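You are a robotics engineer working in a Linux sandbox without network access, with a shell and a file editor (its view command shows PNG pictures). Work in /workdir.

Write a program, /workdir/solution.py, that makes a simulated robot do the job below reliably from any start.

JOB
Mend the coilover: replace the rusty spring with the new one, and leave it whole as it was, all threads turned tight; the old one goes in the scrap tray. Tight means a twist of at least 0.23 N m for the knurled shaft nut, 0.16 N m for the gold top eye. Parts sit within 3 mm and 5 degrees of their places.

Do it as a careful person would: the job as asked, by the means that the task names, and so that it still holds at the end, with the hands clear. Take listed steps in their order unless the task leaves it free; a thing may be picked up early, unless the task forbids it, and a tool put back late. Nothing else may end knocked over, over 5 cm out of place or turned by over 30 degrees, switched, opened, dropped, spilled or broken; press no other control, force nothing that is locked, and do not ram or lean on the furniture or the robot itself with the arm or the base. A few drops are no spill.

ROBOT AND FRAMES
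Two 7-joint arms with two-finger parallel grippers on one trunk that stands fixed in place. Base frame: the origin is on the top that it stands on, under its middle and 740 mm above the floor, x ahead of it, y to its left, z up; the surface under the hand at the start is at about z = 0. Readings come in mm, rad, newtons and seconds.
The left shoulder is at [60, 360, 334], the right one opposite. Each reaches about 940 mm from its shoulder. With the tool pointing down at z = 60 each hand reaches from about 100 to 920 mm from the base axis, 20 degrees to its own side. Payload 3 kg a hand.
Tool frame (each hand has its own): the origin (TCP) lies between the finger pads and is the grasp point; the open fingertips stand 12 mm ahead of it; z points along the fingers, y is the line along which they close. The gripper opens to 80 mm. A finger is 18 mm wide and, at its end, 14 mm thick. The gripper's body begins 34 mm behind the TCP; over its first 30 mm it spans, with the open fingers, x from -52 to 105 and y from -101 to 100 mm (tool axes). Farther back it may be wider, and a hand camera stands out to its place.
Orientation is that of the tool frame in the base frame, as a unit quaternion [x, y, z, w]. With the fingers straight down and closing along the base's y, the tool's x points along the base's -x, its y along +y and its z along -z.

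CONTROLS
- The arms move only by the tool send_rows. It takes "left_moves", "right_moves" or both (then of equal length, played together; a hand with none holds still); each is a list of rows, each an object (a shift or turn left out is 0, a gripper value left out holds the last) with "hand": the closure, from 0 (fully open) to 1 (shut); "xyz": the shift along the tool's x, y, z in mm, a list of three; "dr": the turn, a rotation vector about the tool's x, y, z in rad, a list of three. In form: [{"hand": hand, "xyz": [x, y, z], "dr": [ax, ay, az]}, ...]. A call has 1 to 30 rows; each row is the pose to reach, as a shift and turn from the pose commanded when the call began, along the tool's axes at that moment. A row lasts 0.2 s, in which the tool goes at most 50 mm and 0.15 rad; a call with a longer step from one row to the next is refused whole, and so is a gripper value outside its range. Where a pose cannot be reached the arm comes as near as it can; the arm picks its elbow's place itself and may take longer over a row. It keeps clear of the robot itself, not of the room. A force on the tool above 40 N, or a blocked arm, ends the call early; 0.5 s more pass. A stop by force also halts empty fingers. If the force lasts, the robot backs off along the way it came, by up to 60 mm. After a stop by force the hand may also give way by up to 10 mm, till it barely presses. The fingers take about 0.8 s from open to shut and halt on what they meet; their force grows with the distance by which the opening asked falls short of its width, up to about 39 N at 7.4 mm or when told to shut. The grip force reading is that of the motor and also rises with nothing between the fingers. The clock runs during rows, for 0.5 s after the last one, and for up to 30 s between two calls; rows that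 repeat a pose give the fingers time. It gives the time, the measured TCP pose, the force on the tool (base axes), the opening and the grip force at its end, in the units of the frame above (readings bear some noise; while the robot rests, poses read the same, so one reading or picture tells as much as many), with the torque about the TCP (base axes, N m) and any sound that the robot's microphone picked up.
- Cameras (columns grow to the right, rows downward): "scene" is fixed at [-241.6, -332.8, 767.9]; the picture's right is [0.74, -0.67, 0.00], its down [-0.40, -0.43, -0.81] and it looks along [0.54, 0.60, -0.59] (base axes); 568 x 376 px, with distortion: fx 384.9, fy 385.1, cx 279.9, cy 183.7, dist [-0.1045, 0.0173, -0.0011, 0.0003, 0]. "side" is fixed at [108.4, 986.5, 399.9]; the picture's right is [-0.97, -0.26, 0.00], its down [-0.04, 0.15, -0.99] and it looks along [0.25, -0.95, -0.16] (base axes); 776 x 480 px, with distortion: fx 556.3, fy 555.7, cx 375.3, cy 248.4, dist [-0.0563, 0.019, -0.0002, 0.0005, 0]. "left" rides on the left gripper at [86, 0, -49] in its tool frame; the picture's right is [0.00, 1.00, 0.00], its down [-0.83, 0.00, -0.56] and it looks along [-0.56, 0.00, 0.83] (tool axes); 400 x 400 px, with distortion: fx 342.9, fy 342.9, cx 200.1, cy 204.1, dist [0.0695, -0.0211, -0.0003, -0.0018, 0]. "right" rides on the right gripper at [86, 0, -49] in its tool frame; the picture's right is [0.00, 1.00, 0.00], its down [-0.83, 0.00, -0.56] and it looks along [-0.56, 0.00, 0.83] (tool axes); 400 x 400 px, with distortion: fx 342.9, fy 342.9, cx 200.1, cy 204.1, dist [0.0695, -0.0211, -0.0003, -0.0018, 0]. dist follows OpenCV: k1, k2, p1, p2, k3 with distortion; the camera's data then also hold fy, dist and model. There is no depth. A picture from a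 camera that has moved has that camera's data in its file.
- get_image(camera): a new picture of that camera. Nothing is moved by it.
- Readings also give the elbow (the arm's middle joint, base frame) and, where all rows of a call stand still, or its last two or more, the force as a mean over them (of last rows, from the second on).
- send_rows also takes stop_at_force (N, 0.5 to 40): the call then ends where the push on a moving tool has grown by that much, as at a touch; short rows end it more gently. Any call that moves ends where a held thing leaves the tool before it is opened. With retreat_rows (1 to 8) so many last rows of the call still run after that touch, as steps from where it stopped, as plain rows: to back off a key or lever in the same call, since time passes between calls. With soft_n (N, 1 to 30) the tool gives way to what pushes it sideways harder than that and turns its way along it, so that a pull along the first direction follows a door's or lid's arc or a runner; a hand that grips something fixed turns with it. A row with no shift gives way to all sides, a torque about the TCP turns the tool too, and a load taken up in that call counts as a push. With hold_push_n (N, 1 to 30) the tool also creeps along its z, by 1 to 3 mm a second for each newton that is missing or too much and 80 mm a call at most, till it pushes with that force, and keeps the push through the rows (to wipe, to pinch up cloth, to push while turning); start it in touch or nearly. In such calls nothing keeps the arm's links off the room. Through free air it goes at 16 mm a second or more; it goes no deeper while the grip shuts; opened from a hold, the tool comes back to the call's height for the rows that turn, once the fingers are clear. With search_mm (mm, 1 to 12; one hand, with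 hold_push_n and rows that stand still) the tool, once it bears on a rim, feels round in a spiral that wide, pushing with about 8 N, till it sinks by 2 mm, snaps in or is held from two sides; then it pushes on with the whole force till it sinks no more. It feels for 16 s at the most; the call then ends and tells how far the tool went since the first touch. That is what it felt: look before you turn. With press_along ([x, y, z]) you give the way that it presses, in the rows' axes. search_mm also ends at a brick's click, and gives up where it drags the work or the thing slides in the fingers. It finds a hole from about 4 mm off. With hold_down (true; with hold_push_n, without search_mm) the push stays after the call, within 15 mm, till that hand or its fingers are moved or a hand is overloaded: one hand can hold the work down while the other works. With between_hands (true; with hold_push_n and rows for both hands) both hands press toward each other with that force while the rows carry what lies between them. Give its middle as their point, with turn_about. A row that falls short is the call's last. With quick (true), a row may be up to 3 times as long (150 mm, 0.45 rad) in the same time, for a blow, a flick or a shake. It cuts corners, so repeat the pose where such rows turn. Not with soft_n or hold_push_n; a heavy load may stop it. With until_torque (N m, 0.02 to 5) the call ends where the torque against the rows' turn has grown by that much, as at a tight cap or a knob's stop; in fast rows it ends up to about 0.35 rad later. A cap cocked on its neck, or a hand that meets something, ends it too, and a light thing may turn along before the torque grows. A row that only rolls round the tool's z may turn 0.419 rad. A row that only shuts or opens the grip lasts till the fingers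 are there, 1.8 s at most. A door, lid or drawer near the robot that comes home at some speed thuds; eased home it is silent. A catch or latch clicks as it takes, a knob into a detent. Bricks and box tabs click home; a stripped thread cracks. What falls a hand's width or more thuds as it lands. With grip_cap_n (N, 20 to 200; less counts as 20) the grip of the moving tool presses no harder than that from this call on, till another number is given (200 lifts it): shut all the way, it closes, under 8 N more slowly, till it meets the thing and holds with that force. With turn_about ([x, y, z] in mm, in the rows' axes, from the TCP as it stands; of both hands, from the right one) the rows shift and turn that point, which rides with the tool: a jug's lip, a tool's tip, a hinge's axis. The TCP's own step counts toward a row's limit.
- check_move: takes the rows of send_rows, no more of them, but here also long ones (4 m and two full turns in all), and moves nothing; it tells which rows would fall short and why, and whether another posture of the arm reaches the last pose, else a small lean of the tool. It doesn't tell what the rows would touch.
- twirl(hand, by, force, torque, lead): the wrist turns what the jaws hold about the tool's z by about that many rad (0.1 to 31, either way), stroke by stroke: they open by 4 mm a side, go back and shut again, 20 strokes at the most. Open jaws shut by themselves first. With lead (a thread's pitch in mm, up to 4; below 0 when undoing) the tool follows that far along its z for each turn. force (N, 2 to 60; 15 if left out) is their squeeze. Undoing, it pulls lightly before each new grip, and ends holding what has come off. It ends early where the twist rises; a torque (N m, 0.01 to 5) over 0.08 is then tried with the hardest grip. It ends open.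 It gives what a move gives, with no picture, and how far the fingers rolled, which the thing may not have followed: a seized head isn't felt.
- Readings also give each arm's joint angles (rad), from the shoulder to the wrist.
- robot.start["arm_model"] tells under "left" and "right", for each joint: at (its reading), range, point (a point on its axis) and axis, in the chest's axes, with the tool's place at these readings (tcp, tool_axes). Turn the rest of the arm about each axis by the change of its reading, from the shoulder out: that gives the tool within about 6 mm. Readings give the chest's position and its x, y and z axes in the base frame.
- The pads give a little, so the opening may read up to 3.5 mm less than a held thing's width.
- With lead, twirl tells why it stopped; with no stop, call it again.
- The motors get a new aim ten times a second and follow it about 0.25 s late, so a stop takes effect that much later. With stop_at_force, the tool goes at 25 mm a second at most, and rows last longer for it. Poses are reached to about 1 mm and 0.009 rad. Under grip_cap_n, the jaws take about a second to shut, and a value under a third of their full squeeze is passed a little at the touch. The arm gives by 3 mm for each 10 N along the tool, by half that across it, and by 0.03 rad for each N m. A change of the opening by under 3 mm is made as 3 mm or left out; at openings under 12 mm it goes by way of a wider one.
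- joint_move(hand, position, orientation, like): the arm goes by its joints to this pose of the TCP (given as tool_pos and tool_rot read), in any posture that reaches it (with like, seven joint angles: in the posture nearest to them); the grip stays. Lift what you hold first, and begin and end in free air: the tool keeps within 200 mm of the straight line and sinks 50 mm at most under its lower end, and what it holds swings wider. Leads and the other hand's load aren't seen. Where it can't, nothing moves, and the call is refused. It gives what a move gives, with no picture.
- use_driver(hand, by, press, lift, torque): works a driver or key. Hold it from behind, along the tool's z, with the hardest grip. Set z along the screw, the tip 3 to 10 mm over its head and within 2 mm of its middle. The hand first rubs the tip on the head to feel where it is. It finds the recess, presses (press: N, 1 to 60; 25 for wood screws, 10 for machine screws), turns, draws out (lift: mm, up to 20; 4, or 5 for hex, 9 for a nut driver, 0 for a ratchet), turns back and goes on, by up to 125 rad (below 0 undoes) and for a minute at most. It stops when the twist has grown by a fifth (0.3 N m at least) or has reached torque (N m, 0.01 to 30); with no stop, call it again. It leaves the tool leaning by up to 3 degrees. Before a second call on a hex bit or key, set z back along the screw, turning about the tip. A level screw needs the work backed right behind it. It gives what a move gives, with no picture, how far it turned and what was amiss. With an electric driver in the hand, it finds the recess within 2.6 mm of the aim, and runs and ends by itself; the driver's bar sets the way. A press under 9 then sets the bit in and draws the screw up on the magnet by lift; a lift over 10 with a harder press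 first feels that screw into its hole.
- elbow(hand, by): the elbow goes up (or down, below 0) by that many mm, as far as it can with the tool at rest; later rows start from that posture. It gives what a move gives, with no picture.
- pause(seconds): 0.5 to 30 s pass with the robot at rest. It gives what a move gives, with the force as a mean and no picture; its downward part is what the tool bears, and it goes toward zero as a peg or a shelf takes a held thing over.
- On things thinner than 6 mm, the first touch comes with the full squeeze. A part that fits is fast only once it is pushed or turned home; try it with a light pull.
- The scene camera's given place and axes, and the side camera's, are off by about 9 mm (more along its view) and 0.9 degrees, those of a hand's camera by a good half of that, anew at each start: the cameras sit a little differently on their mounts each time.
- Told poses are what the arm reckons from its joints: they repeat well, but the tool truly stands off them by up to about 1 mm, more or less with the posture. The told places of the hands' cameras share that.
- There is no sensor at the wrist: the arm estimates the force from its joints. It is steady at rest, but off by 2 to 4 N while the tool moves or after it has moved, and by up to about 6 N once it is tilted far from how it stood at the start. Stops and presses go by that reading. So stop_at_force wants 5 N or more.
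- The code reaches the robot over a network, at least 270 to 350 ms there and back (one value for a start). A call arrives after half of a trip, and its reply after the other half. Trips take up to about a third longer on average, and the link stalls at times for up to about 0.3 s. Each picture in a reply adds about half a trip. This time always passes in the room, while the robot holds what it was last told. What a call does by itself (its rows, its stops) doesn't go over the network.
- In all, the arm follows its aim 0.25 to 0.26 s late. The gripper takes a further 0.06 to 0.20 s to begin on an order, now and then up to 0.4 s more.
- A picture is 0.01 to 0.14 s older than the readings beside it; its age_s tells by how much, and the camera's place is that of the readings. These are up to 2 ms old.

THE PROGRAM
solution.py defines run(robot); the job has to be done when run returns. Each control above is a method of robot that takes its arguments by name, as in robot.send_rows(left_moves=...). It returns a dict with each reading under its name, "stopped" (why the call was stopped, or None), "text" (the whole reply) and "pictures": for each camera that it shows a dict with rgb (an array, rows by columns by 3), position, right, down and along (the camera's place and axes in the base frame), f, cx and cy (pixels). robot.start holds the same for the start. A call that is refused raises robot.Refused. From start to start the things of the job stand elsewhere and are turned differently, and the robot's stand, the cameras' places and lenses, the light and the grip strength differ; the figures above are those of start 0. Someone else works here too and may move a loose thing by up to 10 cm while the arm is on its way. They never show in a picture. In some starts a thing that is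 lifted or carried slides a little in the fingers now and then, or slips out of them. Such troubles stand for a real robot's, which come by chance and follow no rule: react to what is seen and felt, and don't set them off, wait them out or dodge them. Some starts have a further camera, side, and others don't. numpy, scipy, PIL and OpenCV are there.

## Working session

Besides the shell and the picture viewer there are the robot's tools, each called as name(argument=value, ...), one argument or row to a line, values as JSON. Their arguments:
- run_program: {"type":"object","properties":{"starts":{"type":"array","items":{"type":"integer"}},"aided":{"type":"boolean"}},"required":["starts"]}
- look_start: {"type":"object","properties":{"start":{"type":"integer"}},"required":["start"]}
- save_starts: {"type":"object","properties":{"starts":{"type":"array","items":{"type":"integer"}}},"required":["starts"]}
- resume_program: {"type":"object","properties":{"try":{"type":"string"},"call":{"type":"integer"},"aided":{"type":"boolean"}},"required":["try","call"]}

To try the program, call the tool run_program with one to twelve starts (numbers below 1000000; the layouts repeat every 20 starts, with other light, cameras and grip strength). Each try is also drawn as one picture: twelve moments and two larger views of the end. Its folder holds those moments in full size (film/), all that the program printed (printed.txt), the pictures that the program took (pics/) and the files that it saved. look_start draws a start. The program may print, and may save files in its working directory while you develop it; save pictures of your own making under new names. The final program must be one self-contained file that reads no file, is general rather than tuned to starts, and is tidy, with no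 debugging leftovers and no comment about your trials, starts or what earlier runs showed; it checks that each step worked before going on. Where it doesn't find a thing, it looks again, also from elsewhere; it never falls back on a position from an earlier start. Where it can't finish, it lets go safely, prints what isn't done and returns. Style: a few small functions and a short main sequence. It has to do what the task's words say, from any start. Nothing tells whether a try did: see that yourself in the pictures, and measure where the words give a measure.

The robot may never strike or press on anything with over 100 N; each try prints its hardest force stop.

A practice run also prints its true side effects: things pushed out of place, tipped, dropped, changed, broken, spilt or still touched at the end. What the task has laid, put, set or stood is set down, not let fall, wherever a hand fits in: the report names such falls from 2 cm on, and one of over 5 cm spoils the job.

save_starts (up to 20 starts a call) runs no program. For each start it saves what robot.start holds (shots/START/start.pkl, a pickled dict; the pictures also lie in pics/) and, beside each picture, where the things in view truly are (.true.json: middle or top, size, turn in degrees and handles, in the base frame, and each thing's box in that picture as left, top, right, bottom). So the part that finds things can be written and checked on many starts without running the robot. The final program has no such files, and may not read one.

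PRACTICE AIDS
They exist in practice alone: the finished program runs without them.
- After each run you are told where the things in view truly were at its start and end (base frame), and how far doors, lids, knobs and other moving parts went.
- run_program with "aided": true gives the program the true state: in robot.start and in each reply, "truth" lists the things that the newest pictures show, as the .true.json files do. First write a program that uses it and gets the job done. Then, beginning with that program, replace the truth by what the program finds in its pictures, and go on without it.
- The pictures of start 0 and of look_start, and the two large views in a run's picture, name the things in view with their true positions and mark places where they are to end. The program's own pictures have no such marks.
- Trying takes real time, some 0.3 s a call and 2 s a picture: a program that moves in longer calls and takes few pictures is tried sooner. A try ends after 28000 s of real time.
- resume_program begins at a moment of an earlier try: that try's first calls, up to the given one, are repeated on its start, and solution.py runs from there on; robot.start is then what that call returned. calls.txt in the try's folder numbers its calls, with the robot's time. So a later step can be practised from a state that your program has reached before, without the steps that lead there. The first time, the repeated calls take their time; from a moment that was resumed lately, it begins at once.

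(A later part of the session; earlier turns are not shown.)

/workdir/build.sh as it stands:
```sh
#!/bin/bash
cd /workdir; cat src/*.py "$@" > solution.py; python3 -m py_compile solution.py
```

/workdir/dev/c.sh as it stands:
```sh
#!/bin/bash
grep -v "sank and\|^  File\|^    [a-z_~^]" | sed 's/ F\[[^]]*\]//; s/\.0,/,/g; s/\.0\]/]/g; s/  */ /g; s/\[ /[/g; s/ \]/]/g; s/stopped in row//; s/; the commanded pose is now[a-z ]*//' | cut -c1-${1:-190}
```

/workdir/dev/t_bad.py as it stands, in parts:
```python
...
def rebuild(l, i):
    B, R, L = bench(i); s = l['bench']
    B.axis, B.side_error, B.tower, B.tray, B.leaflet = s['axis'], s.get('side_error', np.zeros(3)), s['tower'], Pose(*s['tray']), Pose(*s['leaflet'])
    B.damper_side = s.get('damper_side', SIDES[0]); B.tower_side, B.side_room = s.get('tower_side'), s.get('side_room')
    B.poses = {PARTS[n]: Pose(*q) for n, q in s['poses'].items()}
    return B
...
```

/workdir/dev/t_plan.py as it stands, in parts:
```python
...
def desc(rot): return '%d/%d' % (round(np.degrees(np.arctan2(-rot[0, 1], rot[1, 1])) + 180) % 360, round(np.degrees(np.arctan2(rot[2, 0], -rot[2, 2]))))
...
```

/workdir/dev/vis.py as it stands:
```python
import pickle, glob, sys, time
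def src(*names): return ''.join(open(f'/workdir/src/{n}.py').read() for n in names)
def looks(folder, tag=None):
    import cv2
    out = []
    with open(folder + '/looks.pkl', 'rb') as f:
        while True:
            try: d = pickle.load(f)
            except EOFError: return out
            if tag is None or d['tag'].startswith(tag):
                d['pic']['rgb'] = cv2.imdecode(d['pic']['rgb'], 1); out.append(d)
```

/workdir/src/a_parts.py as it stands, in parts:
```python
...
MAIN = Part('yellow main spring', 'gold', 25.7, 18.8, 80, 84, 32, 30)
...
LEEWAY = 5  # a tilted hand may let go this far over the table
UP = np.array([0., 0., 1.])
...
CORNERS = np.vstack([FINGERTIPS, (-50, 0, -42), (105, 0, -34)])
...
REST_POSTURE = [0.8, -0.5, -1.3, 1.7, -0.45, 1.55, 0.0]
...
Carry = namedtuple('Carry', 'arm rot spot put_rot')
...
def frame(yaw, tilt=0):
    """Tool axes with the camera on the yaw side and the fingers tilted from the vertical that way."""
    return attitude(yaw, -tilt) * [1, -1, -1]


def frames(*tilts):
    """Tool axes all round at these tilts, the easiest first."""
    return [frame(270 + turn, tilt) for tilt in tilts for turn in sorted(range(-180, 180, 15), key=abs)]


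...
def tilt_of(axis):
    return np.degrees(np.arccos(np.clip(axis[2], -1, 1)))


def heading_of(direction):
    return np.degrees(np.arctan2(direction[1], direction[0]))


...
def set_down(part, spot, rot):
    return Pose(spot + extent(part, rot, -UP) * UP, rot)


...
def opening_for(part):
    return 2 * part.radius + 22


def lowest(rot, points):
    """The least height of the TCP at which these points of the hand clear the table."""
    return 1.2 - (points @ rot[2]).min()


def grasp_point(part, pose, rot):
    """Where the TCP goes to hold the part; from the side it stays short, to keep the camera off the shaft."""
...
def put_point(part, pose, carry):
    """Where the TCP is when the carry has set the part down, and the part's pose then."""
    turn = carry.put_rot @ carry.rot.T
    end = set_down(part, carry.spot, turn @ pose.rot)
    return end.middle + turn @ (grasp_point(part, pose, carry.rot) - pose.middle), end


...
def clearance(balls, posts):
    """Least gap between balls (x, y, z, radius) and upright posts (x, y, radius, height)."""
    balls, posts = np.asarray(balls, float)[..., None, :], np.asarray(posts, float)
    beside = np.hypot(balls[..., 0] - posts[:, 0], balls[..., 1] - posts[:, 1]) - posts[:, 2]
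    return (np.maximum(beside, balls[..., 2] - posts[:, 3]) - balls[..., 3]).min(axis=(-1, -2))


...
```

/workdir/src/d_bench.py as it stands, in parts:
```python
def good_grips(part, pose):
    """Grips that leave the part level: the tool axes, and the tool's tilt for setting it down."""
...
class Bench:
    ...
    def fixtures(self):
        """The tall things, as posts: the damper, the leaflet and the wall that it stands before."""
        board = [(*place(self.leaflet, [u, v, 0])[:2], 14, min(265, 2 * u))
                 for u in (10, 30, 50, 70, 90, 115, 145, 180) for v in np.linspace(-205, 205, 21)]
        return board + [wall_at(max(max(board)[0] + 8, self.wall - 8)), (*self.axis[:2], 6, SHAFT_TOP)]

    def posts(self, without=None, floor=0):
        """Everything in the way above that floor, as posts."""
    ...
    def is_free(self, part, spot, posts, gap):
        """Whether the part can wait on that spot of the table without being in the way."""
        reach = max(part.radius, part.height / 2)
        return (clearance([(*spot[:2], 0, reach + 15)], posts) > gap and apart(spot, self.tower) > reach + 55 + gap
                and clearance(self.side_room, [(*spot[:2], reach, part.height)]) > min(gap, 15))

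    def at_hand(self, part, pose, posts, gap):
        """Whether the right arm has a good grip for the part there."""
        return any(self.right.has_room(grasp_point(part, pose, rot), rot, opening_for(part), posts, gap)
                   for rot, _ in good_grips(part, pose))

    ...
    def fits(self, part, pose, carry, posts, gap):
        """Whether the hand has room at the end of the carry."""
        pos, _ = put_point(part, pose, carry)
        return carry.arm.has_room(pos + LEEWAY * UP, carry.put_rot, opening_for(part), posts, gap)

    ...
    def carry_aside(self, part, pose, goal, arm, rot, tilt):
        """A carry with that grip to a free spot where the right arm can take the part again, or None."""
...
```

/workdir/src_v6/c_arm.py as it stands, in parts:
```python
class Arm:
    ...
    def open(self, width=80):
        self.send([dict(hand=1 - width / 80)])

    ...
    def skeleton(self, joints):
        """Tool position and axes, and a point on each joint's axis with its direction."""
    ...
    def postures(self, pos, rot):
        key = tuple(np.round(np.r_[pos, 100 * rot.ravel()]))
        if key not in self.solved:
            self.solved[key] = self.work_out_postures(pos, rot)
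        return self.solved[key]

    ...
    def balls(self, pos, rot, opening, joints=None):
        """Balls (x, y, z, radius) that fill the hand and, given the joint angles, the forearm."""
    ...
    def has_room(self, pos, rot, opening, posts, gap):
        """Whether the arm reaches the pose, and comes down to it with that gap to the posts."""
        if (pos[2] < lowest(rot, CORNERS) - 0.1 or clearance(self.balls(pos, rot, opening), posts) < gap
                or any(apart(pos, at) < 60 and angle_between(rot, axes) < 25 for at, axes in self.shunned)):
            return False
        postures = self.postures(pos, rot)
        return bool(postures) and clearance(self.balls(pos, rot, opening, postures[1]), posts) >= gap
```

```bash
cd /workdir; grep -a -h survey runs/046_*/log.txt | sed 's/.*wall/wall/' | cut -c1-40 | tr '\n' ';'; echo; sed -n '/INJECT/,$p' runs/046_start334/log.txt | dev/c.sh 170 | head -40; cat > dev/t_leaf.py <<'E'
from tv import *
for run in sys.argv[1:]:
    last=None; out=[]
    for l in looks(run):
        t=l['truth'].get('leaflet')
        if t:
            c=np.array(t['centre'][:2])
            if last is None or np.linalg.norm(c-last[1])>4: out.append('t%s..%d %s %d'%(last and int(last[0]),l['clock'],c.astype(int),t['yaw']))
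            last=(l['clock'],c)
    print(run[-3:],' | '.join(out))
E
cd dev; OMP_NUM_THREADS=1 python3 t_leaf.py ../runs/046_*
```

```text
wall 434 side 90/72 tower [460 -40] 120/;wall 437 side 90/72 tower [ 440 -180] 10;wall 437 side 90/72 tower [ 540 -180] 12;wall 435 side 90/72 tower [ 400 -140] 90;wall 436 side 90/72 tower [220 120] 90/7;wall 436 side 90/72 tower [220 220] 90/7;wall 436 side 90/72 tower [ 460 -260] 90;wall 437 side 90/72 tower [480 -20] 90/7;wall 433 side 90/72 tower [200 140] 90/7;wall 429 side 105/72 tower [ 560 -360] 9;wall 430 side 90/72 tower [ 560 -140] 10;wall 434 side 105/72 tower [420 -20] 120;
 INJECT [266.9 16.4 297.5] [21.8 22.6 0.] [([398, 325, 26], -30, 90)]
yellow main spring: it slipped out of the fingers
look main t703 r105/72 0.17 [283.5 58.2 33.7] tilt 89 err [-114.5 -266.8 7.7] tt 90 BAD
look main t730 r75/20 0.62 [398. 324.9 31.9] tilt 100 err [0. -0.1 5.9] tt 90 BAD
 plan main tower () l240/50 > [220 -180 0] 315/50
 JOINT r clear False [436.7 -755.6 496.9] 153/-2 from 75/20 
 pick t774 l240/50 [435.1 389.5 26.] w51.0 [([420, 362, 26], -30, 90)] dev 1 12
 JOINT l clear True [197.7 -157.7 360.] 315/50 from 173/50 stopped (left hand): the force on the tool passed its limit at 112 N (the readin
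 put t792 l315/50 [198.3 -158.5 25.9] w51.0 [([221, -181, 26], 45, 90)] dev 0 4
 JOINT l clear False [436.5 756. 496.8] 207/-2 from 315/50 
look main t819 r135/0 0.53 [218.3 -179.1 25.7] tilt 89 err [-2.7 1.9 -0.3] tt 90 
 plan main tower () r316/50 > [200 -220 0] 300/50
 pick t871 r316/50 [195.1 -156.4 25.5] w51.2 [([220, -181, 26], 46, 90)] dev 0 3
 put t880 r300/50 [183.2 -192. 25.6] w51.2 [([201, -223, 26], 30, 90)] dev 0 4
look main t896 r45/0 0.55 [200.8 -221.1 25.7] tilt 90 err [-0.2 0.9 -0.3] tt 90 
 plan main tower () r300/50 > [200 -220 0] 300/50
 pick t947 r300/50 [183.6 -193.8 25.] w51.2 [([201, -223, 26], 31, 90)] dev 0 1
 put t956 r300/50 [184.9 -193.5 25.6] w51.2 [([202, -223, 26], 30, 90)] dev 0 0
look main t971 r45/0 0.56 [200.6 -220.9 25.7] tilt 90 err [-0.4 1.1 -0.3] tt 90 
 plan main tower () r301/50 > [200 -220 0] 300/50
 pick t1010 r301/50 [184.1 -194.6 25.9] w51.2 [([201, -223, 26], 31, 90)] dev 0 1
 put t1019 r300/50 [184.9 -191.2 25.8] w51.2 [([201, -219, 26], 30, 90)] dev 0 5
look main t1034 r45/0 0.54 [199.5 -218.7 25.7] tilt 90 err [-1.5 0.3 -0.3] tt 90 
 plan main tower () r299/50 > [200 -220 0] 300/50
 pick t1076 r299/51 [184.6 -190.8 25.1] w51.2 [([201, -219, 26], 30, 90)] dev 0 0
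 put t1084 r300/50 [184. -192. 25.7] w51.2 [([201, -221, 26], 30, 90)] dev 0 0
look main t1100 r45/0 0.56 [200. -219.5 25.7] tilt 90 err [-1. 1.5 -0.3] tt 90 
 plan main tower () r301/50 > [200 -220 0] 300/50
 pick t1141 r301/51 [184. -192.9 25.5] w51.2 [([201, -221, 26], 31, 90)] dev 0 0
 put t1150 r300/50 [183.7 -191.3 25.2] w51.0 [([200, -219, 26], 30, 90)] dev 0 1
look main t1165 r45/0 0.56 [199.4 -218. 25.7] tilt 90 err [-0.6 1. -0.3] tt 90 
 plan main tower () r300/50 > [200 -220 0] 300/50
 pick t1206 r300/50 [182.7 -190.6 25.2] w51.2 [([200, -219, 26], 31, 90)] dev 0 0
 put t1214 r300/50 [185. -192.3 25.5] w51.2 [([202, -221, 26], 30, 90)] dev 0 4
look main t1230 r45/0 0.55 [199.4 -221.1 25.7] tilt 90 err [-2.6 -0.1 -0.3] tt 90 
 plan main tower () r300/50 > [200 -220 0] 300/50
 pick t1267 r300/50 [183.4 -194. 25.5] w51.2 [([200, -223, 26], 31, 90)] dev 0 1
 put t1275 r300/50 [184. -192.6 25.6] w51.2 [([201, -221, 26], 30, 90)] dev 0 1
look main t1291 r45/0 0.55 [199.5 -220.3 25.7] tilt 90 err [-1.5 0.7 -0.3] tt 90 
 plan main tower () r300/50 > [200 -220 0] 300/50
320 tNone..17 [598 228] -93 | t656..686 [654 224] -90
321 tNone..18 [510 125] -80 | t638..667 [567 139] -83 | t1016..1045 [590 151] -86 | t1703..1732 [598 153] -88
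322 tNone..19 [624 108] -85 | t1191..1216 [629 109] -85 | t1457..1485 [662 105] -91 | t2599..2627 [677 107] -87
323 tNone..19 [546 388] -95
325 tNone..16 [546 400] -90 | t693..722 [554 402] -89 | t1018..1192 [560 403] -87
327 tNone..15 [574 277] -76 | t655..685 [651 291] -92
328 tNone..15 [507 319] -98 | t1521..1550 [534 319] -91 | t2554..2583 [561 331] -84
329 tNone..23 [544 363] -83
333 tNone..18 [581 182] -88 | t1712..1742 [648 192] -74
334 tNone..18 [492  84] -78 | t671..700 [524  92] -84
335 tNone..21 [601 277] -97
336 tNone..19 [504 257] -96
```

```bash
cd /workdir && last() { tac runs/046_start$1/log.txt | sed '/INJECT/q' | tac | dev/c.sh 150; }; for s in 320 321 323 327; do echo "== $s"; last $s | head -${N:-16}; done
```

```text
== 320
 INJECT [461.4 -44.8 298.2] [-35.3 -3.8 0.] [([563, -12, 26], -88, 90)]
yellow main spring: it slipped out of the fingers
look main t1119 r120/72 0.00 [445.5 -52.6 40.] tilt 0 err [-117.5 -40.6 14.] tt 90 BAD
look main t1151 r195/0 0.54 [561.3 -11.8 25.7] tilt 90 err [-1.7 0.2 -0.3] tt 90 
 plan main damper () None
look perch t1172 r300/0 0.52 [591.5 -116.3 6.] tilt 0 err [-1.5 -0.3 0.] tt 0 
look perch t1194 r30/0 0.60 [591.8 -116.3 6.] tilt 0 err [-1.2 -0.3 0.] tt 0 
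 plan perch table () r285/0 > [520 -260 0] 195/0
 pick t1218 r285/0 [591.3 -117.5 13.9] w50.0 [([591, -117, 6], -122, 0)] dev 4 11
 put t1229 r195/0 [519.7 -258.3 13.9] w50.0 [([520, -258, 6], 147, 0)] dev 13 21
look main t1250 r195/0 0.53 [561.1 -11.9 25.7] tilt 90 err [-1.9 0.1 -0.3] tt 90 
 plan main table () None
look main t1269 r195/0 0.54 [561.2 -11.5 25.7] tilt 90 err [-1.8 0.5 -0.3] tt 90 
 plan main table ([-7],) None
look main t1289 r195/0 0.53 [561.1 -12.1 25.7] tilt 90 err [-1.9 -0.1 -0.3] tt 90 
 plan main table ([-14],) None
== 321
 INJECT [267.2 66.8 298.1] [15.7 18.2 0.] [([448, 233, 26], 64, 90)]
yellow main spring: it slipped out of the fingers
look main t1735 r90/72 0.20 [240.4 99.8 33.7] tilt 90 err [-207.6 -133.2 7.7] tt 90 BAD
look main t1765 r30/0 0.28 [230.2 13.6 31.] tilt 93 err [-217.8 -219.4 5.] tt 90 BAD
look main t1782 r30/0 0.23 [234. 15.3 39.7] tilt 90 err [-214. -217.7 13.7] tt 90 BAD
look main t1795 r255/0 0.33 [234.8 13.9 40.1] tilt 80 err [-213.2 -219.1 14.1] tt 90 BAD
look main t1809 r315/0 0.28 [301. 31.7 39.7] tilt 90 err [-147. -201.3 13.7] tt 90 BAD
look main t1836 r300/0 0.32 [439.2 244.8 40.] tilt 0 err [-8.8 11.8 14.] tt 90 BAD
look main t1854 r45/0 0.05 [403.8 -103.3 25.7] tilt 90 err [-44.2 -336.3 -0.3] tt 90 BAD
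look main t1878 r315/0 0.05 [402. -52.2 25.7] tilt 90 err [-46. -285.2 -0.3] tt 90 BAD
look main t1909 r30/0 0.30 [230.5 14.2 30.7] tilt 93 err [-217.5 -218.8 4.7] tt 90 BAD
look main t1925 r75/0 0.22 [235.1 18.4 30.7] tilt 93 err [-212.9 -214.6 4.7] tt 90 BAD
look main t1941 r225/0 0.32 [302.2 20.7 33.7] tilt 90 err [-145.8 -212.3 7.7] tt 90 BAD
look main t1958 r225/0 0.30 [231.1 21.8 31.4] tilt 85 err [-216.9 -211.2 5.4] tt 90 BAD
look main t1976 r45/0 0.07 [353. -54.3 25.9] tilt 94 err [-95. -287.3 -0.1] tt 90 BAD
look main t2004 r225/1 0.39 [298.5 21. 39.7] tilt 89 err [-149.5 -212. 13.7] tt 90 BAD
== 323
 INJECT [266.8 167.2 297.8] [11. 17.9 0.] [([232, 484, 26], 112, 90)]
yellow main spring: it slipped out of the fingers
look main t695 r90/72 0.11 [289.3 207.1 33.7] tilt 90 err [59.3 -280.9 7.7] tt 90 BAD
look main t729 r30/0 0.29 [230.8 119.4 30.4] tilt 92 err [0.8 -368.6 4.4] tt 90 BAD
look main t751 r330/0 0.30 [304.6 120.7 29.8] tilt 91 err [74.6 -367.3 3.8] tt 90 BAD
look main t779 r240/0 0.10 [429. 255.1 28.] tilt 65 err [199. -232.9 2.] tt 90 BAD
look main t810 r30/0 0.29 [230.8 115.8 30.8] tilt 92 err [0.8 -372.2 4.8] tt 90 BAD
look main t847 r150/0 0.29 [305.2 117.7 25.7] tilt 89 err [75.2 -370.3 -0.3] tt 90 BAD
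look main t865 r30/0 0.25 [230. 118.4 33.7] tilt 90 err [0. -369.6 7.7] tt 90 BAD
recovered 0 then the yellow main spring cannot be found
== 327
 INJECT [367.9 214.1 297.1] [-5.9 33.2 0.] [([225, 576, 26], 146, 90)]
yellow main spring: it slipped out of the fingers
look main t687 r90/72 0.11 [391.5 251.3 33.7] tilt 90 err [148.5 -311.7 7.7] tt 90 BAD
look main t717 r30/0 0.22 [329.6 169.2 33.7] tilt 90 err [86.6 -393.8 7.7] tt 90 BAD
look main t734 r150/0 0.38 [402.4 163.5 31.] tilt 89 err [159.4 -399.5 5.] tt 90 BAD
look main t750 r345/0 0.25 [333.5 169. 37.5] tilt 81 err [90.5 -394. 11.5] tt 90 BAD
look main t767 r285/0 0.11 [399.1 163.4 25.9] tilt 76 err [156.1 -399.6 -0.1] tt 90 BAD
look main t796 r30/0 0.25 [330.1 166.1 31.1] tilt 91 err [87.1 -396.9 5.1] tt 90 BAD
look main t817 r45/0 0.14 [342.9 178.3 33.7] tilt 90 err [99.9 -384.7 7.7] tt 90 BAD
look main t838 r15/0 0.18 [404.1 155.3 25.7] tilt 90 err [161.1 -407.7 -0.3] tt 90 BAD
look main t869 r30/0 0.21 [329.3 168.4 33.7] tilt 90 err [86.3 -394.6 7.7] tt 90 BAD
look main t885 r240/0 0.08 [405.7 184.1 33.7] tilt 90 err [162.7 -378.9 7.7] tt 90 BAD
look main t902 r150/0 0.38 [402. 164. 30.7] tilt 89 err [159. -399. 4.7] tt 90 BAD
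look main t917 r345/0 0.26 [333. 171.3 37.] tilt 80 err [90. -391.7 11.] tt 90 BAD
look main t947 r30/0 0.22 [329.4 169.3 33.7] tilt 90 err [86.4 -393.7 7.7] tt 90 BAD
look main t968 r15/0 0.30 [331.1 170.5 30.] tilt 98 err [88.1 -392.5 4.] tt 90 BAD
```

```bash
cd /workdir && last() { tac runs/046_start$1/log.txt | sed '/INJECT/q' | tac | dev/c.sh 150; }; for s in 325 328 329 333 335 336; do echo "== $s"; last $s | head -${N:-15}; done
```

```text
== 325
 INJECT [367.8 115.2 298.6] [19.8 2. 0.] [([763, -70, 26], -15, 90)]
yellow main spring: it slipped out of the fingers
look main t1312 r90/72 0.24 [397. 147.8 33.7] tilt 90 err [-366. 217.8 7.7] tt 90 BAD
look main t1343 r30/0 0.29 [331.4 66.4 32.2] tilt 91 err [-431.6 136.4 6.2] tt 90 BAD
look main t1364 r330/0 0.31 [404.7 70.9 27.8] tilt 94 err [-358.3 140.9 1.8] tt 90 BAD
look main t1380 r255/0 0.33 [335.9 64.7 40.3] tilt 75 err [-427.1 134.7 14.3] tt 90 BAD
look main t1399 r45/0 0.21 [402.2 78.5 33.9] tilt 90 err [-360.8 148.5 7.9] tt 90 BAD
look main t1416 r270/0 0.06 [207.2 240.4 25.7] tilt 90 err [-555.8 310.4 -0.3] tt 90 BAD
look main t1439 r210/0 0.58 [765.9 -66.4 25.7] tilt 90 err [2.9 3.6 -0.3] tt 90 BAD
 plan main tower () None
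look main t1449 r225/0 0.57 [762.7 -67.6 32.7] tilt 76 err [-0.3 2.4 6.7] tt 90 BAD
 plan main table ([-7],) None
look main t1459 r225/0 0.55 [762. -67.5 32.7] tilt 76 err [-1. 2.5 6.7] tt 90 BAD
 plan main table ([-14],) None
yellow main spring: there is no way to take it from where it lies
== 328
 INJECT [319.8 114.8 298.2] [26.6 20.7 0.] [([454, 222, 26], -172, 90)]
yellow main spring: it slipped out of the fingers
look main t2586 r90/72 0.15 [294.1 144.8 33.7] tilt 90 err [-159.9 -77.2 7.7] tt 90 BAD
look main t2616 r225/0 0.28 [284. 67.3 32.3] tilt 85 err [-170. -154.7 6.3] tt 90 BAD
look main t2636 r225/0 0.08 [471.7 38.7 25.7] tilt 90 err [17.7 -183.3 -0.3] tt 90 BAD
look main t2651 r330/0 0.32 [318.9 149.3 113.7] tilt 90 err [-135.1 -72.7 87.7] tt 90 BAD
look main t2666 r150/0 0.15 [354.1 64. 39.7] tilt 89 err [-99.9 -158. 13.7] tt 90 BAD
look main t2695 r225/0 0.28 [284.2 66.7 32.3] tilt 85 err [-169.8 -155.3 6.3] tt 90 BAD
look main t2715 r270/0 0.24 [291.3 66.9 39.7] tilt 90 err [-162.7 -155.1 13.7] tt 90 BAD
look main t2735 r165/0 0.31 [332. 87.1 101.1] tilt 52 err [-122. -134.9 75.1] tt 90 BAD
look main t2751 r30/0 0.27 [354.9 67.8 30.2] tilt 99 err [-99.1 -154.2 4.2] tt 90 BAD
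look main t2782 r225/0 0.27 [283.7 65.9 32.7] tilt 87 err [-170.3 -156.1 6.7] tt 90 BAD
look main t2799 r45/0 0.26 [324.4 147.4 113.7] tilt 90 err [-129.6 -74.6 87.7] tt 90 BAD
look main t2821 r345/0 0.05 [494.4 49.7 25.7] tilt 90 err [40.4 -172.3 -0.3] tt 90 BAD
look main t2858 r135/0 0.17 [283.7 74.1 33.7] tilt 90 err [-170.3 -147.9 7.7] tt 90 BAD
== 329
 INJECT [319.8 65.6 299.] [8. 20.8 0.] [([304, 250, 26], -161, 90)]
yellow main spring: it slipped out of the fingers
look main t1292 r90/72 0.14 [294.2 101.7 33.7] tilt 90 err [-9.8 -148.3 7.7] tt 90 BAD
look main t1325 r30/0 0.68 [304.7 250.5 25.7] tilt 90 err [0.7 0.5 -0.3] tt 90 
 plan main tower () r288/0 > [360 280 0] 285/0
 pick t1349 r288/0 [295.5 278.8 29.9] w51.1 [([305, 250, 26], -162, 90)] dev 11 34
 put t1358 r285/0 [353. 309.9 29.9] w51.1 [([360, 281, 26], -166, 90)] dev 10 29
look main t1377 r30/0 0.67 [360.2 280.8 25.7] tilt 90 err [0.2 0.8 -0.3] tt 90 
 plan main tower () r283/0 > [360 280 0] 285/0
 pick t1402 r283/0 [353.3 311.1 29.3] w51.1 [([361, 280, 26], -167, 90)] dev 1 3
 put t1412 r285/0 [351.2 309.1 31.3] w51.0 [([360, 278, 27], -165, 91)] dev 2 5
look main t1430 r30/0 0.67 [360.4 279.7 25.7] tilt 90 err [0.4 0.7 -0.3] tt 90 
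 plan main tower () r284/0 > [360 280 0] 285/0
 pick t1455 r284/0 [352.9 308.2 30.6] w51.0 [([360, 279, 27], -166, 90)] dev 8 25
 put t1464 r285/0 [353.1 310. 29.2] w51.0 [([361, 281, 26], -165, 90)] dev 8 26
== 333
 INJECT [369.2 16.7 297.6] [27.9 10.7 0.] [([535, 8, 26], 1, 90)]
yellow main spring: it slipped out of the fingers
look main t1745 r90/72 0.14 [344.3 53.4 33.7] tilt 90 err [-208.7 45.4 7.7] tt 90 BAD
look main t1775 r30/0 0.32 [332.8 -39.1 30.5] tilt 92 err [-220.2 -47.1 4.5] tt 90 BAD
look main t1798 r270/0 0.28 [399.2 -28.5 39.7] tilt 89 err [-153.8 -36.5 13.7] tt 90 BAD
look main t1818 r285/0 0.26 [565. -19.4 71.8] tilt 61 err [12. -27.4 45.8] tt 90 BAD
look main t1834 r30/0 0.20 [404.6 -36.1 25.7] tilt 90 err [-148.4 -44.1 -0.3] tt 90 BAD
look main t1867 r45/0 0.20 [404.6 -28.7 30.8] tilt 88 err [-148.4 -36.7 4.8] tt 90 BAD
look main t1889 r30/0 0.31 [333. -39.4 29.3] tilt 92 err [-220. -47.4 3.3] tt 90 BAD
look main t1907 r210/0 0.35 [399.1 -29.3 40.9] tilt 68 err [-153.9 -37.3 14.9] tt 90 BAD
look main t1924 r30/0 0.26 [332.7 -30.1 33.7] tilt 90 err [-220.3 -38.1 7.7] tt 90 BAD
look main t1938 r180/0 0.17 [573.1 -24.4 45.1] tilt 76 err [20.1 -32.4 19.1] tt 90 BAD
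look main t1968 r30/0 0.31 [333.3 -39.9 29.5] tilt 93 err [-219.7 -47.9 3.5] tt 90 BAD
look main t1990 r270/0 0.28 [398.9 -29.1 39.7] tilt 89 err [-154.1 -37.1 13.7] tt 90 BAD
look main t2011 r285/0 0.25 [564.4 -24.6 75.8] tilt 61 err [11.4 -32.6 49.8] tt 90 BAD
== 335
 INJECT [317.8 64.6 298.1] [-3.8 17.5 0.] [([300, 248, 26], -6, 90)]
yellow main spring: it slipped out of the fingers
look main t692 r90/72 0.15 [341.7 98.2 33.7] tilt 90 err [39.7 -149.8 7.7] tt 90 BAD
look main t722 r30/0 0.59 [301.9 246.9 25.7] tilt 90 err [-0.1 -1.1 -0.3] tt 90 
 plan main tower () r83/-15 > [440 -340 0] 195/75
 pick t757 r83/-15 [305.4 277. 29.6] w51.0 [([302, 248, 26], -7, 90)] dev 2 8
 JOINT r clear True [443.7 -339. 360.] 195/75 from 195/75 stopped (right hand): the held thing left the tool
 put RAISED it slipped out of the fingers t775 r195/75 [444. -338.8 99.6] w0.0 [([174, -1436, -700], 3, 180)] dev 0 3
yellow main spring: it slipped out of the fingers
look main t794 r330/0 0.00 [425.6 -352.3 40.] tilt 0 err [251.6 1083.7 740.] tt 180 BAD
look main t824 r135/0 0.13 [351. 11.9 33.7] tilt 90 err [177. 1447.9 733.7] tt 180 BAD
look main t847 r195/0 0.29 [351.7 14.9 32.2] tilt 78 err [177.7 1450.9 732.2] tt 180 BAD
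look main t864 r15/0 0.33 [285. 18.7 38.5] tilt 83 err [111. 1454.7 738.5] tt 180 BAD
look main t882 r255/0 0.26 [350.7 66.2 112.9] tilt 77 err [176.7 1502.2 812.9] tt 180 BAD
look main t909 r30/0 0.27 [285.1 20.3 31.9] tilt 76 err [111.1 1456.3 731.9] tt 180 BAD
== 336
 INJECT [423.4 -26. 298.1] [5.2 10.8 0.] [([435, 4, 40], -89, 0)]
yellow main spring: it slipped out of the fingers
look main t841 r120/72 0.75 [436.2 2.8 40.] tilt 0 err [1.2 -1.2 0.] tt 0 
look main t859 r270/0 0.70 [436.4 3.8 40.] tilt 0 err [1.4 -0.2 0.] tt 0 
 plan main damper () r90/50 > [420. -20. 0.] 15/50
 pick t881 r90/50 [436.6 4.5 72.3] w52.2 [([436, 4, 40], -89, 1)] dev 0 7
 JOINT r clear True [420. -20. 360.] 15/50 from 90/50 
 STOP t894 [419.7 -19.4 202.8]  5 (right hand): the held thing left the tool['heard: thud']
 put RAISED it slipped out of the fingers t894 r15/50 [419.7 -19.4 202.8] w0.0 [([570, -219, 39], 41, 110)] dev 0 0
yellow main spring: it slipped out of the fingers
look main t908 r120/71 0.00 [441. -6.7 89.1] tilt 0 err [-116. 222.3 63.1] tt 90 BAD
look main t934 r240/0 0.57 [558. -228.1 34.2] tilt 71 err [1. 0.9 8.2] tt 90 BAD
 plan main damper () None
look seat t951 r0/20 0.89 [502. -199.7 6.] tilt 0 err [2. 0.3 0.] tt 0 
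 plan seat table () r345/35 > [440 -300 0] 60/35
```

```bash
cd /workdir && grep -a 'passed its limit' runs/046_start334/log.txt | cut -c1-300; grep -n -E '^3[0-9][0-9] (7[6-9][0-9])' runs/046_start334/calls.txt | head -20; cd dev; cat > t_j.py <<'E'
from t_bad import *
np.set_printoptions(precision=2, suppress=True)
l=[l for l in looks('../runs/046_start334') if l['clock']>725][0]; B=rebuild(l,14); L=B.left; R=B.right
a=L.postures(np.array([435.1,389.5,26.]),frame(240,50)); b=L.postures(np.array([197.7,-157.7,26]),frame(315,50)); print(a,b)
robot=[(0,0,42,900),(60,-360,98,450)]
for q in np.linspace(a[0],b[0],15):
    pos,rot,pts,_=L.skeleton(q); balls=L.balls(pos,rot,80,q)
    print(pos.astype(int),desc(rot),'wrist',pts[5].astype(int),'elbow',pts[3].astype(int),'fix %d'%clearance(balls,B.fixtures()),'pole %d'%clearance(balls,robot[:1]),'base %d'%clearance(balls,robot[1:]))
print(R.skeleton(np.array(REST_POSTURE))[2].astype(int))
E
OMP_NUM_THREADS=1 python3 t_j.py
```

```text
      JOINT l clear True [ 197.7 -157.7  360. ] 315/50 from 173/50 stopped (left hand): the force on the tool passed its limit at 112 N (the readin
371:371 766.4 s send_rows
372:372 770.4 s send_rows
373:373 772.3 s send_rows
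374:374 774.7 s send_rows
375:375 777.1 s send_rows
376:376 778.6 s send_rows
377:377 781.0 s joint_move
378:378 783.5 s joint_move
379:379 787.6 s joint_move
380:380 790.2 s send_rows
381:381 792.6 s send_rows
382:382 793.8 s send_rows
383:383 797.2 s send_rows
(array([ 0.32, -0.18, -0.66,  2.21,  0.45,  1.75,  0.67]), array([ 0.27,  0.63, -0.56,  2.26,  0.88,  1.32,  0.04])) (array([ 1.22, -0.26,  0.09,  2.47, -1.25,  0.4 , -1.54]), array([ 1.18,  0.55,  0.19,  2.29, -2.33,  0.69, -0.38]))
[435 389 360] 240/50 wrist [444 516 545] elbow [ 84 405 656] fix 84 pole 299 base 595
[440 371 340] 226/42 wrist [456 467 543] elbow [ 86 399 657] fix 66 pole 295 base 590
[448 352 325] 209/33 wrist [462 418 540] elbow [ 87 394 657] fix 53 pole 290 base 584
[459 331 315] 192/25 wrist [461 369 537] elbow [ 88 389 658] fix 42 pole 285 base 579
[471 306 310] 173/19 wrist [455 321 534] elbow [ 88 383 658] fix 35 pole 279 base 559
[482 274 309] 154/14 wrist [443 274 531] elbow [ 87 378 658] fix 31 pole 274 base 508
[491 234 313] 134/11 wrist [426 230 528] elbow [ 85 374 659] fix 38 pole 263 base 460
[495 187 319] 114/11 wrist [404 188 524] elbow [ 82 369 659] fix 50 pole 250 base 416
[489 134 327] 92/14 wrist [376 150 521] elbow [ 79 366 659] fix 64 pole 229 base 377
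[473  76 336] 70/19 wrist [345 115 517] elbow [ 75 363 660] fix 76 pole 196 base 343
[443  17 345] 46/26 wrist [311  85 513] elbow [ 71 360 660] fix 86 pole 157 base 306
[400 -39 352] 22/34 wrist [273  60 509] elbow [ 67 358 660] fix 117 pole 121 base 248
[343 -90 358] 358/41 wrist [233  40 504] elbow [ 62 357 660] fix 126 pole 88 base 171
[ 275 -130  360] 336/47 wrist [191  25 500] elbow [ 57 357 660] fix 134 pole 57 base 104
[ 197 -157  359] 315/50 wrist [148  15 495] elbow [ 52 358 660] fix 141 pole 15 base 60
[[  60 -360  334]
 [  60 -360  334]
 [ -45 -468  611]
 [  24 -510  621]
 [ 348 -718  700]
 [ 348 -718  700]
 [ 431 -757  596]]
```

```bash
cd /workdir && cat > solution.py <<'E'
import cv2, numpy as np
def run(robot):
    s = robot.start
    print(s['stopped'])
    for k in ('left_tool_pos', 'left_joint angles', 'left_elbow', 'left_wrist_force', 'right_tool_pos', 'right_joint angles'): print(k, s[k])
    ims = []
    for c in ('scene', 'left', 'side'):
        try: ims.append(cv2.resize(robot.get_image(camera=c)['pictures'][c]['rgb'][..., ::-1], (640, 420)))
        except Exception as e: print(e)
    cv2.imwrite('v.png', np.hstack(ims))
E
```

```text
(no output)
```

resume_program(
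  try="runs/046_start334",
  call=377,
  aided=true,
)

```text
start 334: the program ran to its end; ended at 782 s after 3 calls; force stops 1, the hardest at 112 N; side effects: co spring is still touched; picture: runs/047_start334/film.png
truly, at the start (base frame, mm): new spring middle [195.0, 152.0, 13.0], turned 146.0 degrees; red spring coupler middle [268.0, 20.0, 80.0], turned -90.0 degrees; yellow main spring middle [268.0, 20.0, 124.0], turned -90.0 degrees; white spring seat middle [268.0, 20.0, 166.0], turned -90.0 degrees; bronze thrust washer middle [268.0, 20.0, 176.0], turned -90.0 degrees; black top perch middle [268.0, 20.0, 186.0], turned -90.0 degrees; knurled shaft nut middle [268.0, 20.0, 197.0], turned -90.0 degrees; gold top eye middle [268.0, 20.0, 223.0], turned -90.0 degrees; rusty spring middle [268.0, 20.0, 63.0], turned -90.0 degrees; scrap top [443.0, -282.0, 4.0], turned -106.0 degrees; leaflet middle [492.0, 84.0, 133.0], turned -78.0 degrees
truly, at the end (base frame, mm): new spring middle [195.0, 152.0, 13.0], turned 146.0 degrees; red spring coupler middle [268.0, 20.0, 80.0], turned -90.0 degrees; yellow main spring middle [440.0, 309.0, 311.0], turned -97.0 degrees; white spring seat middle [300.0, -141.0, 6.0], turned 75.0 degrees; bronze thrust washer middle [160.0, -38.0, 4.0], turned -150.0 degrees; black top perch middle [281.0, 259.0, 6.0], turned -45.0 degrees; knurled shaft nut middle [199.0, 242.0, 5.0], turned -60.0 degrees; gold top eye middle [359.0, -120.0, 20.0], turned -165.0 degrees; rusty spring middle [268.0, 20.0, 63.0], turned -90.0 degrees; scrap top [443.0, -282.0, 4.0], turned -106.0 degrees; leaflet middle [524.0, 92.0, 133.0], turned -84.0 degrees
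stopped (left hand): the force on the tool passed its limit at 112 N (the readings are from after the stop); the commanded pose is now the measured one
left_tool_pos [471.1, 304.4, 311.0]
left_joint angles [0.593, 0.223, -0.497, 1.885, 0.059, 1.939, -0.077]
left_elbow [198.9, 314.1, 625.9]
left_wrist_force [1.1, -2.1, -4.7]
right_tool_pos [436.2, -756.2, 496.8]
right_joint angles [0.775, -0.461, -1.304, 1.703, -0.415, 1.532, -0.024]
```

View /workdir/runs/047_start334/v.png

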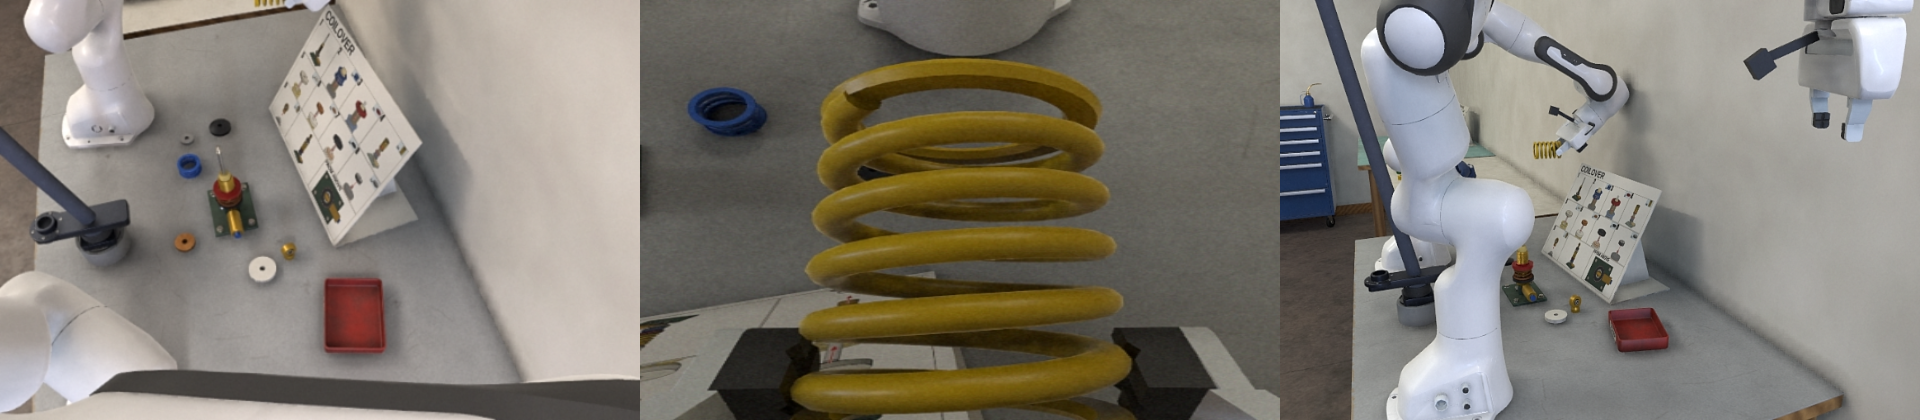

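```bash
cd /workdir/dev && cat >> t_j.py <<'E'
q=np.array([0.593, 0.223, -0.497, 1.885, 0.059, 1.939, -0.077]); pos,rot,pts,_=L.skeleton(q); print(pos,desc(rot),rot[:,2],pts[5],pts[3],clearance(L.balls(pos,rot,80,q),B.fixtures()))
s=a[0]; d=q-s; print('dir',d/abs(d).max(), 'mine',(b[0]-s)/abs(b[0]-s).max())
for k in np.linspace(1,5,9):
    pos,rot,pts,_=L.skeleton(s+k*d); print(k,s+k*d,pos,desc(rot))
E
OMP_NUM_THREADS=1 python3 t_j.py | tail -11; cd ..; grep -a -h 'JOINT' runs/04[3-6]_*/log.txt | grep -a stopped | cut -c1-150
```

```text
[471.36 305.08 311.24] 173/50 [-0.76  0.09 -0.64] [573.11 286.25 511.02] [198.58 314.07 626.17] 23.940414908487583
dir [ 0.36  0.53  0.21 -0.43 -0.53  0.26 -1.  ] mine [ 0.4  -0.04  0.34  0.12 -0.77 -0.61 -1.  ]
1.0 [ 0.59  0.22 -0.5   1.89  0.06  1.94 -0.08] [471.36 305.08 311.24] 173/50
1.5 [ 0.73  0.42 -0.42  1.72 -0.14  2.03 -0.45] [488.3  246.82 290.22] 143/60
2.0 [ 0.87  0.62 -0.34  1.56 -0.34  2.13 -0.83] [496.05 173.92 266.95] 119/71
2.5 [ 1.    0.82 -0.26  1.4  -0.53  2.23 -1.2 ] [486.07  90.21 238.43] 102/82
3.0 [ 1.14  1.02 -0.18  1.24 -0.73  2.32 -1.58] [452.42   4.91 203.39] 97/97
3.5 [ 1.28  1.22 -0.09  1.07 -0.93  2.42 -1.96] [394.49 -70.16 162.64] 111/126
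4.0 [ 1.41  1.42 -0.01  0.91 -1.13  2.51 -2.33] [ 317.51 -124.16  118.57] 149/175
4.5 [ 1.55  1.62  0.07  0.75 -1.32  2.61 -2.71] [ 230.88 -150.12   74.24] 174/-155
5.0 [ 1.69  1.82  0.15  0.59 -1.52  2.71 -3.08] [ 145.47 -146.1    32.62] 183/-144
      JOINT l clear True [ 197.7 -157.7  360. ] 315/50 from 173/50 stopped (left hand): the force on the tool passed its limit at 112 N (the readin
      JOINT r clear True [ 443.7 -339.   360. ] 195/75 from 195/75 stopped (right hand): the held thing left the tool; the commanded pose is now th
      JOINT r clear True [ 438.1 -303.3  360. ] 60/75 from 185/39 stopped (right hand): the arm was blocked; the commanded pose is now the measure
```

```bash
cd /workdir && ./build.sh && python3 - <<'E'
import glob,re,numpy as np,collections
T=collections.defaultdict(list);F=collections.defaultdict(list)
for d in sorted(glob.glob('runs/04[3-6]_*/log.txt')):
    for l in open(d,errors='ignore'):
        m=re.match(r'look (\w+) t(\d+) \S+ ([\d.]+) \[(.*?)\] tilt (\d+) err \[(.*?)\]',l)
        if m:
            e=np.linalg.norm([float(x) for x in m.group(6).split()]); s=float(m.group(3))
            (T if e<12 else F)[m.group(1)].append((s,d[5:17],m.group(2),round(e)))
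for k in T:
    t=sorted(T[k]); f=sorted(F[k],reverse=True)
    print(k,len(t),'true low',[x[0] for x in t[:10]],'| false high',[x[0] for x in f[:14]])
print(sorted(T['main'])[:8]); print(sorted(F['main'],reverse=True)[:12])
E
```

```text
new 182 true low [0.48, 0.49, 0.49, 0.49, 0.5, 0.5, 0.5, 0.5, 0.5, 0.5] | false high [0.32, 0.0]
eye 148 true low [0.36, 0.38, 0.38, 0.39, 0.39, 0.4, 0.4, 0.41, 0.41, 0.42] | false high [0.13, 0.0]
nut 124 true low [0.51, 0.53, 0.53, 0.53, 0.54, 0.55, 0.55, 0.55, 0.56, 0.56] | false high [0.56, 0.54, 0.49, 0.35]
perch 124 true low [0.52, 0.54, 0.54, 0.54, 0.55, 0.55, 0.55, 0.55, 0.55, 0.55] | false high []
washer 122 true low [0.44, 0.47, 0.48, 0.49, 0.57, 0.58, 0.58, 0.59, 0.59, 0.59] | false high []
seat 119 true low [0.57, 0.59, 0.59, 0.59, 0.6, 0.6, 0.6, 0.6, 0.61, 0.61] | false high []
main 574 true low [0.42, 0.42, 0.43, 0.43, 0.43, 0.43, 0.43, 0.44, 0.44, 0.44] | false high [0.53, 0.46, 0.41, 0.4, 0.39, 0.39, 0.38, 0.38, 0.37, 0.36, 0.36, 0.35, 0.34, 0.33]
coupler 118 true low [0.45, 0.45, 0.45, 0.46, 0.46, 0.46, 0.46, 0.47, 0.47, 0.47] | false high []
rusty 101 true low [0.37, 0.37, 0.38, 0.38, 0.38, 0.38, 0.38, 0.38, 0.39, 0.39] | false high []
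[(0.42, '044_start285', '1017', 8), (0.42, '046_start325', '2367', 3), (0.43, '046_start325', '1844', 6), (0.43, '046_start325', '2093', 5), (0.43, '046_start325', '2102', 6), (0.43, '046_start325', '2375', 2), (0.43, '046_start325', '2384', 3), (0.44, '046_start321', '1254', 10)]
[(0.53, '046_start329', '691', 21), (0.46, '044_start286', '671', 21), (0.41, '046_start320', '689', 109), (0.4, '046_start336', '1116', 389), (0.39, '046_start328', '1207', 562), (0.39, '046_start321', '2004', 260), (0.38, '046_start327', '902', 430), (0.38, '046_start327', '734', 430), (0.37, '046_start335', '951', 1634), (0.36, '046_start333', '2129', 221), (0.36, '046_start328', '2916', 225), (0.35, '046_start333', '1907', 159)]
```

```bash
cd /workdir/dev && cat > t_loop.py <<'E'
from t_bad import *
for run,i,t in (('046_start329',9,1429),('046_start334',14,970)):
    l=[l for l in looks('../runs/'+run) if l['clock']>t+50][0]; B=rebuild(l,i); pose=B.poses[MAIN]; posts=B.posts(MAIN); R=B.right
    print(run,pose.middle,heading_of(pose.rot[:,2]))
    for rot,tilt in good_grips(MAIN,pose):
        g=[gap for gap in (20,12,7,4) if R.has_room(grasp_point(MAIN,pose,rot),rot,opening_for(MAIN),posts,gap)]
        if g:
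            c=frames(tilt)[0]; print('  ',desc(rot),'put',round(tilt),g[0],'height spare %.0f'%(put_point(MAIN,pose,Carry(R,rot,0*UP,c))[0][2]+LEEWAY-lowest(c,CORNERS)), B.carry_aside(MAIN,pose,'tower',R,rot,tilt) is not None)
E
OMP_NUM_THREADS=1 python3 t_loop.py
```

```text
046_start329 [360.  280.   25.7] 104.99999999999997
   285/0 put -90 20 height spare -31 False
   285/0 put -81 20 height spare -21 False
   285/0 put -72 20 height spare -10 False
046_start334 [ 200.  -220.    25.7] 120.00000000000001
   300/50 put -40 20 height spare 34 False
   300/60 put -30 12 height spare 53 False
   300/50 put -31 20 height spare 54 False
   300/60 put -21 12 height spare 65 False
   300/50 put -22 20 height spare 66 False
   300/60 put -12 12 height spare 67 False
```

```bash
cd /workdir/dev && cat >> t_loop.py <<'E'
rot=frame(300,50); 
for gap in (20,12,4):
    spots=[s for s in B.spots(pose.middle) if B.is_free(MAIN,s,posts,gap)]; print(gap,len(spots),[tuple(s[:2]) for s in spots][:12])
    for s in spots[:6]:
        cs=[Carry(R,rot,s,pr) for pr in frames(-40)]
        print(s, ''.join('01'[int(B.fits(MAIN,pose,c,posts,gap))] for c in cs), B.at_hand(MAIN,set_down(MAIN,s,np.eye(3)),posts,gap), tilt_of(put_point(MAIN,pose,cs[0])[1].rot[:,2]))
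E
OMP_NUM_THREADS=1 python3 t_loop.py | tail -22 | cut -c1-300
```

```text
   300/60 put -12 12 height spare 67 False
20 35 [(np.int64(200), np.int64(-220)), (np.int64(220), np.int64(-220)), (np.int64(180), np.int64(-200)), (np.int64(180), np.int64(-220)), (np.int64(160), np.int64(-180)), (np.int64(200), np.int64(-240)), (np.int64(160), np.int64(-200)), (np.int64(220), np.int64(-240)), (np.int64(240), np.int64(-240
[ 200 -220    0] 000000000000000000000000 False 1.9090959104164224e-06
[ 220 -220    0] 000000000000000000000000 False 1.9090959104164224e-06
[ 180 -200    0] 000000000000000000000000 False 1.9090959104164224e-06
[ 180 -220    0] 000000000000000000000000 False 1.9090959104164224e-06
[ 160 -180    0] 000000000000000000000000 False 1.9090959104164224e-06
[ 200 -240    0] 000000000000000000000000 False 1.9090959104164224e-06
12 44 [(np.int64(200), np.int64(-220)), (np.int64(220), np.int64(-220)), (np.int64(180), np.int64(-200)), (np.int64(180), np.int64(-220)), (np.int64(160), np.int64(-180)), (np.int64(200), np.int64(-240)), (np.int64(160), np.int64(-200)), (np.int64(220), np.int64(-240)), (np.int64(180), np.int64(-240
[ 200 -220    0] 000000000000000000000000 False 1.9090959104164224e-06
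[ 220 -220    0] 000000000000000000000000 False 1.9090959104164224e-06
[ 180 -200    0] 000000000000000000000000 False 1.9090959104164224e-06
[ 180 -220    0] 000000000000000000000000 False 1.9090959104164224e-06
[ 160 -180    0] 000000000000000000000000 False 1.9090959104164224e-06
[ 200 -240    0] 000000000000000000000000 False 1.9090959104164224e-06
4 63 [(np.int64(200), np.int64(-220)), (np.int64(200), np.int64(-200)), (np.int64(220), np.int64(-180)), (np.int64(200), np.int64(-180)), (np.int64(220), np.int64(-200)), (np.int64(180), np.int64(-180)), (np.int64(220), np.int64(-220)), (np.int64(180), np.int64(-200)), (np.int64(180), np.int64(-220)
[ 200 -220    0] 000000000000000000000000 False 1.9090959104164224e-06
[ 200 -200    0] 000000000000000000000000 False 1.9090959104164224e-06
[ 220 -180    0] 000000000000101010101011 False 1.9090959104164224e-06
[ 200 -180    0] 000000000000000010101010 False 1.9090959104164224e-06
[ 220 -200    0] 000000000000001010101010 False 1.9090959104164224e-06
[ 180 -180    0] 000000000000000000101000 False 1.9090959104164224e-06
```

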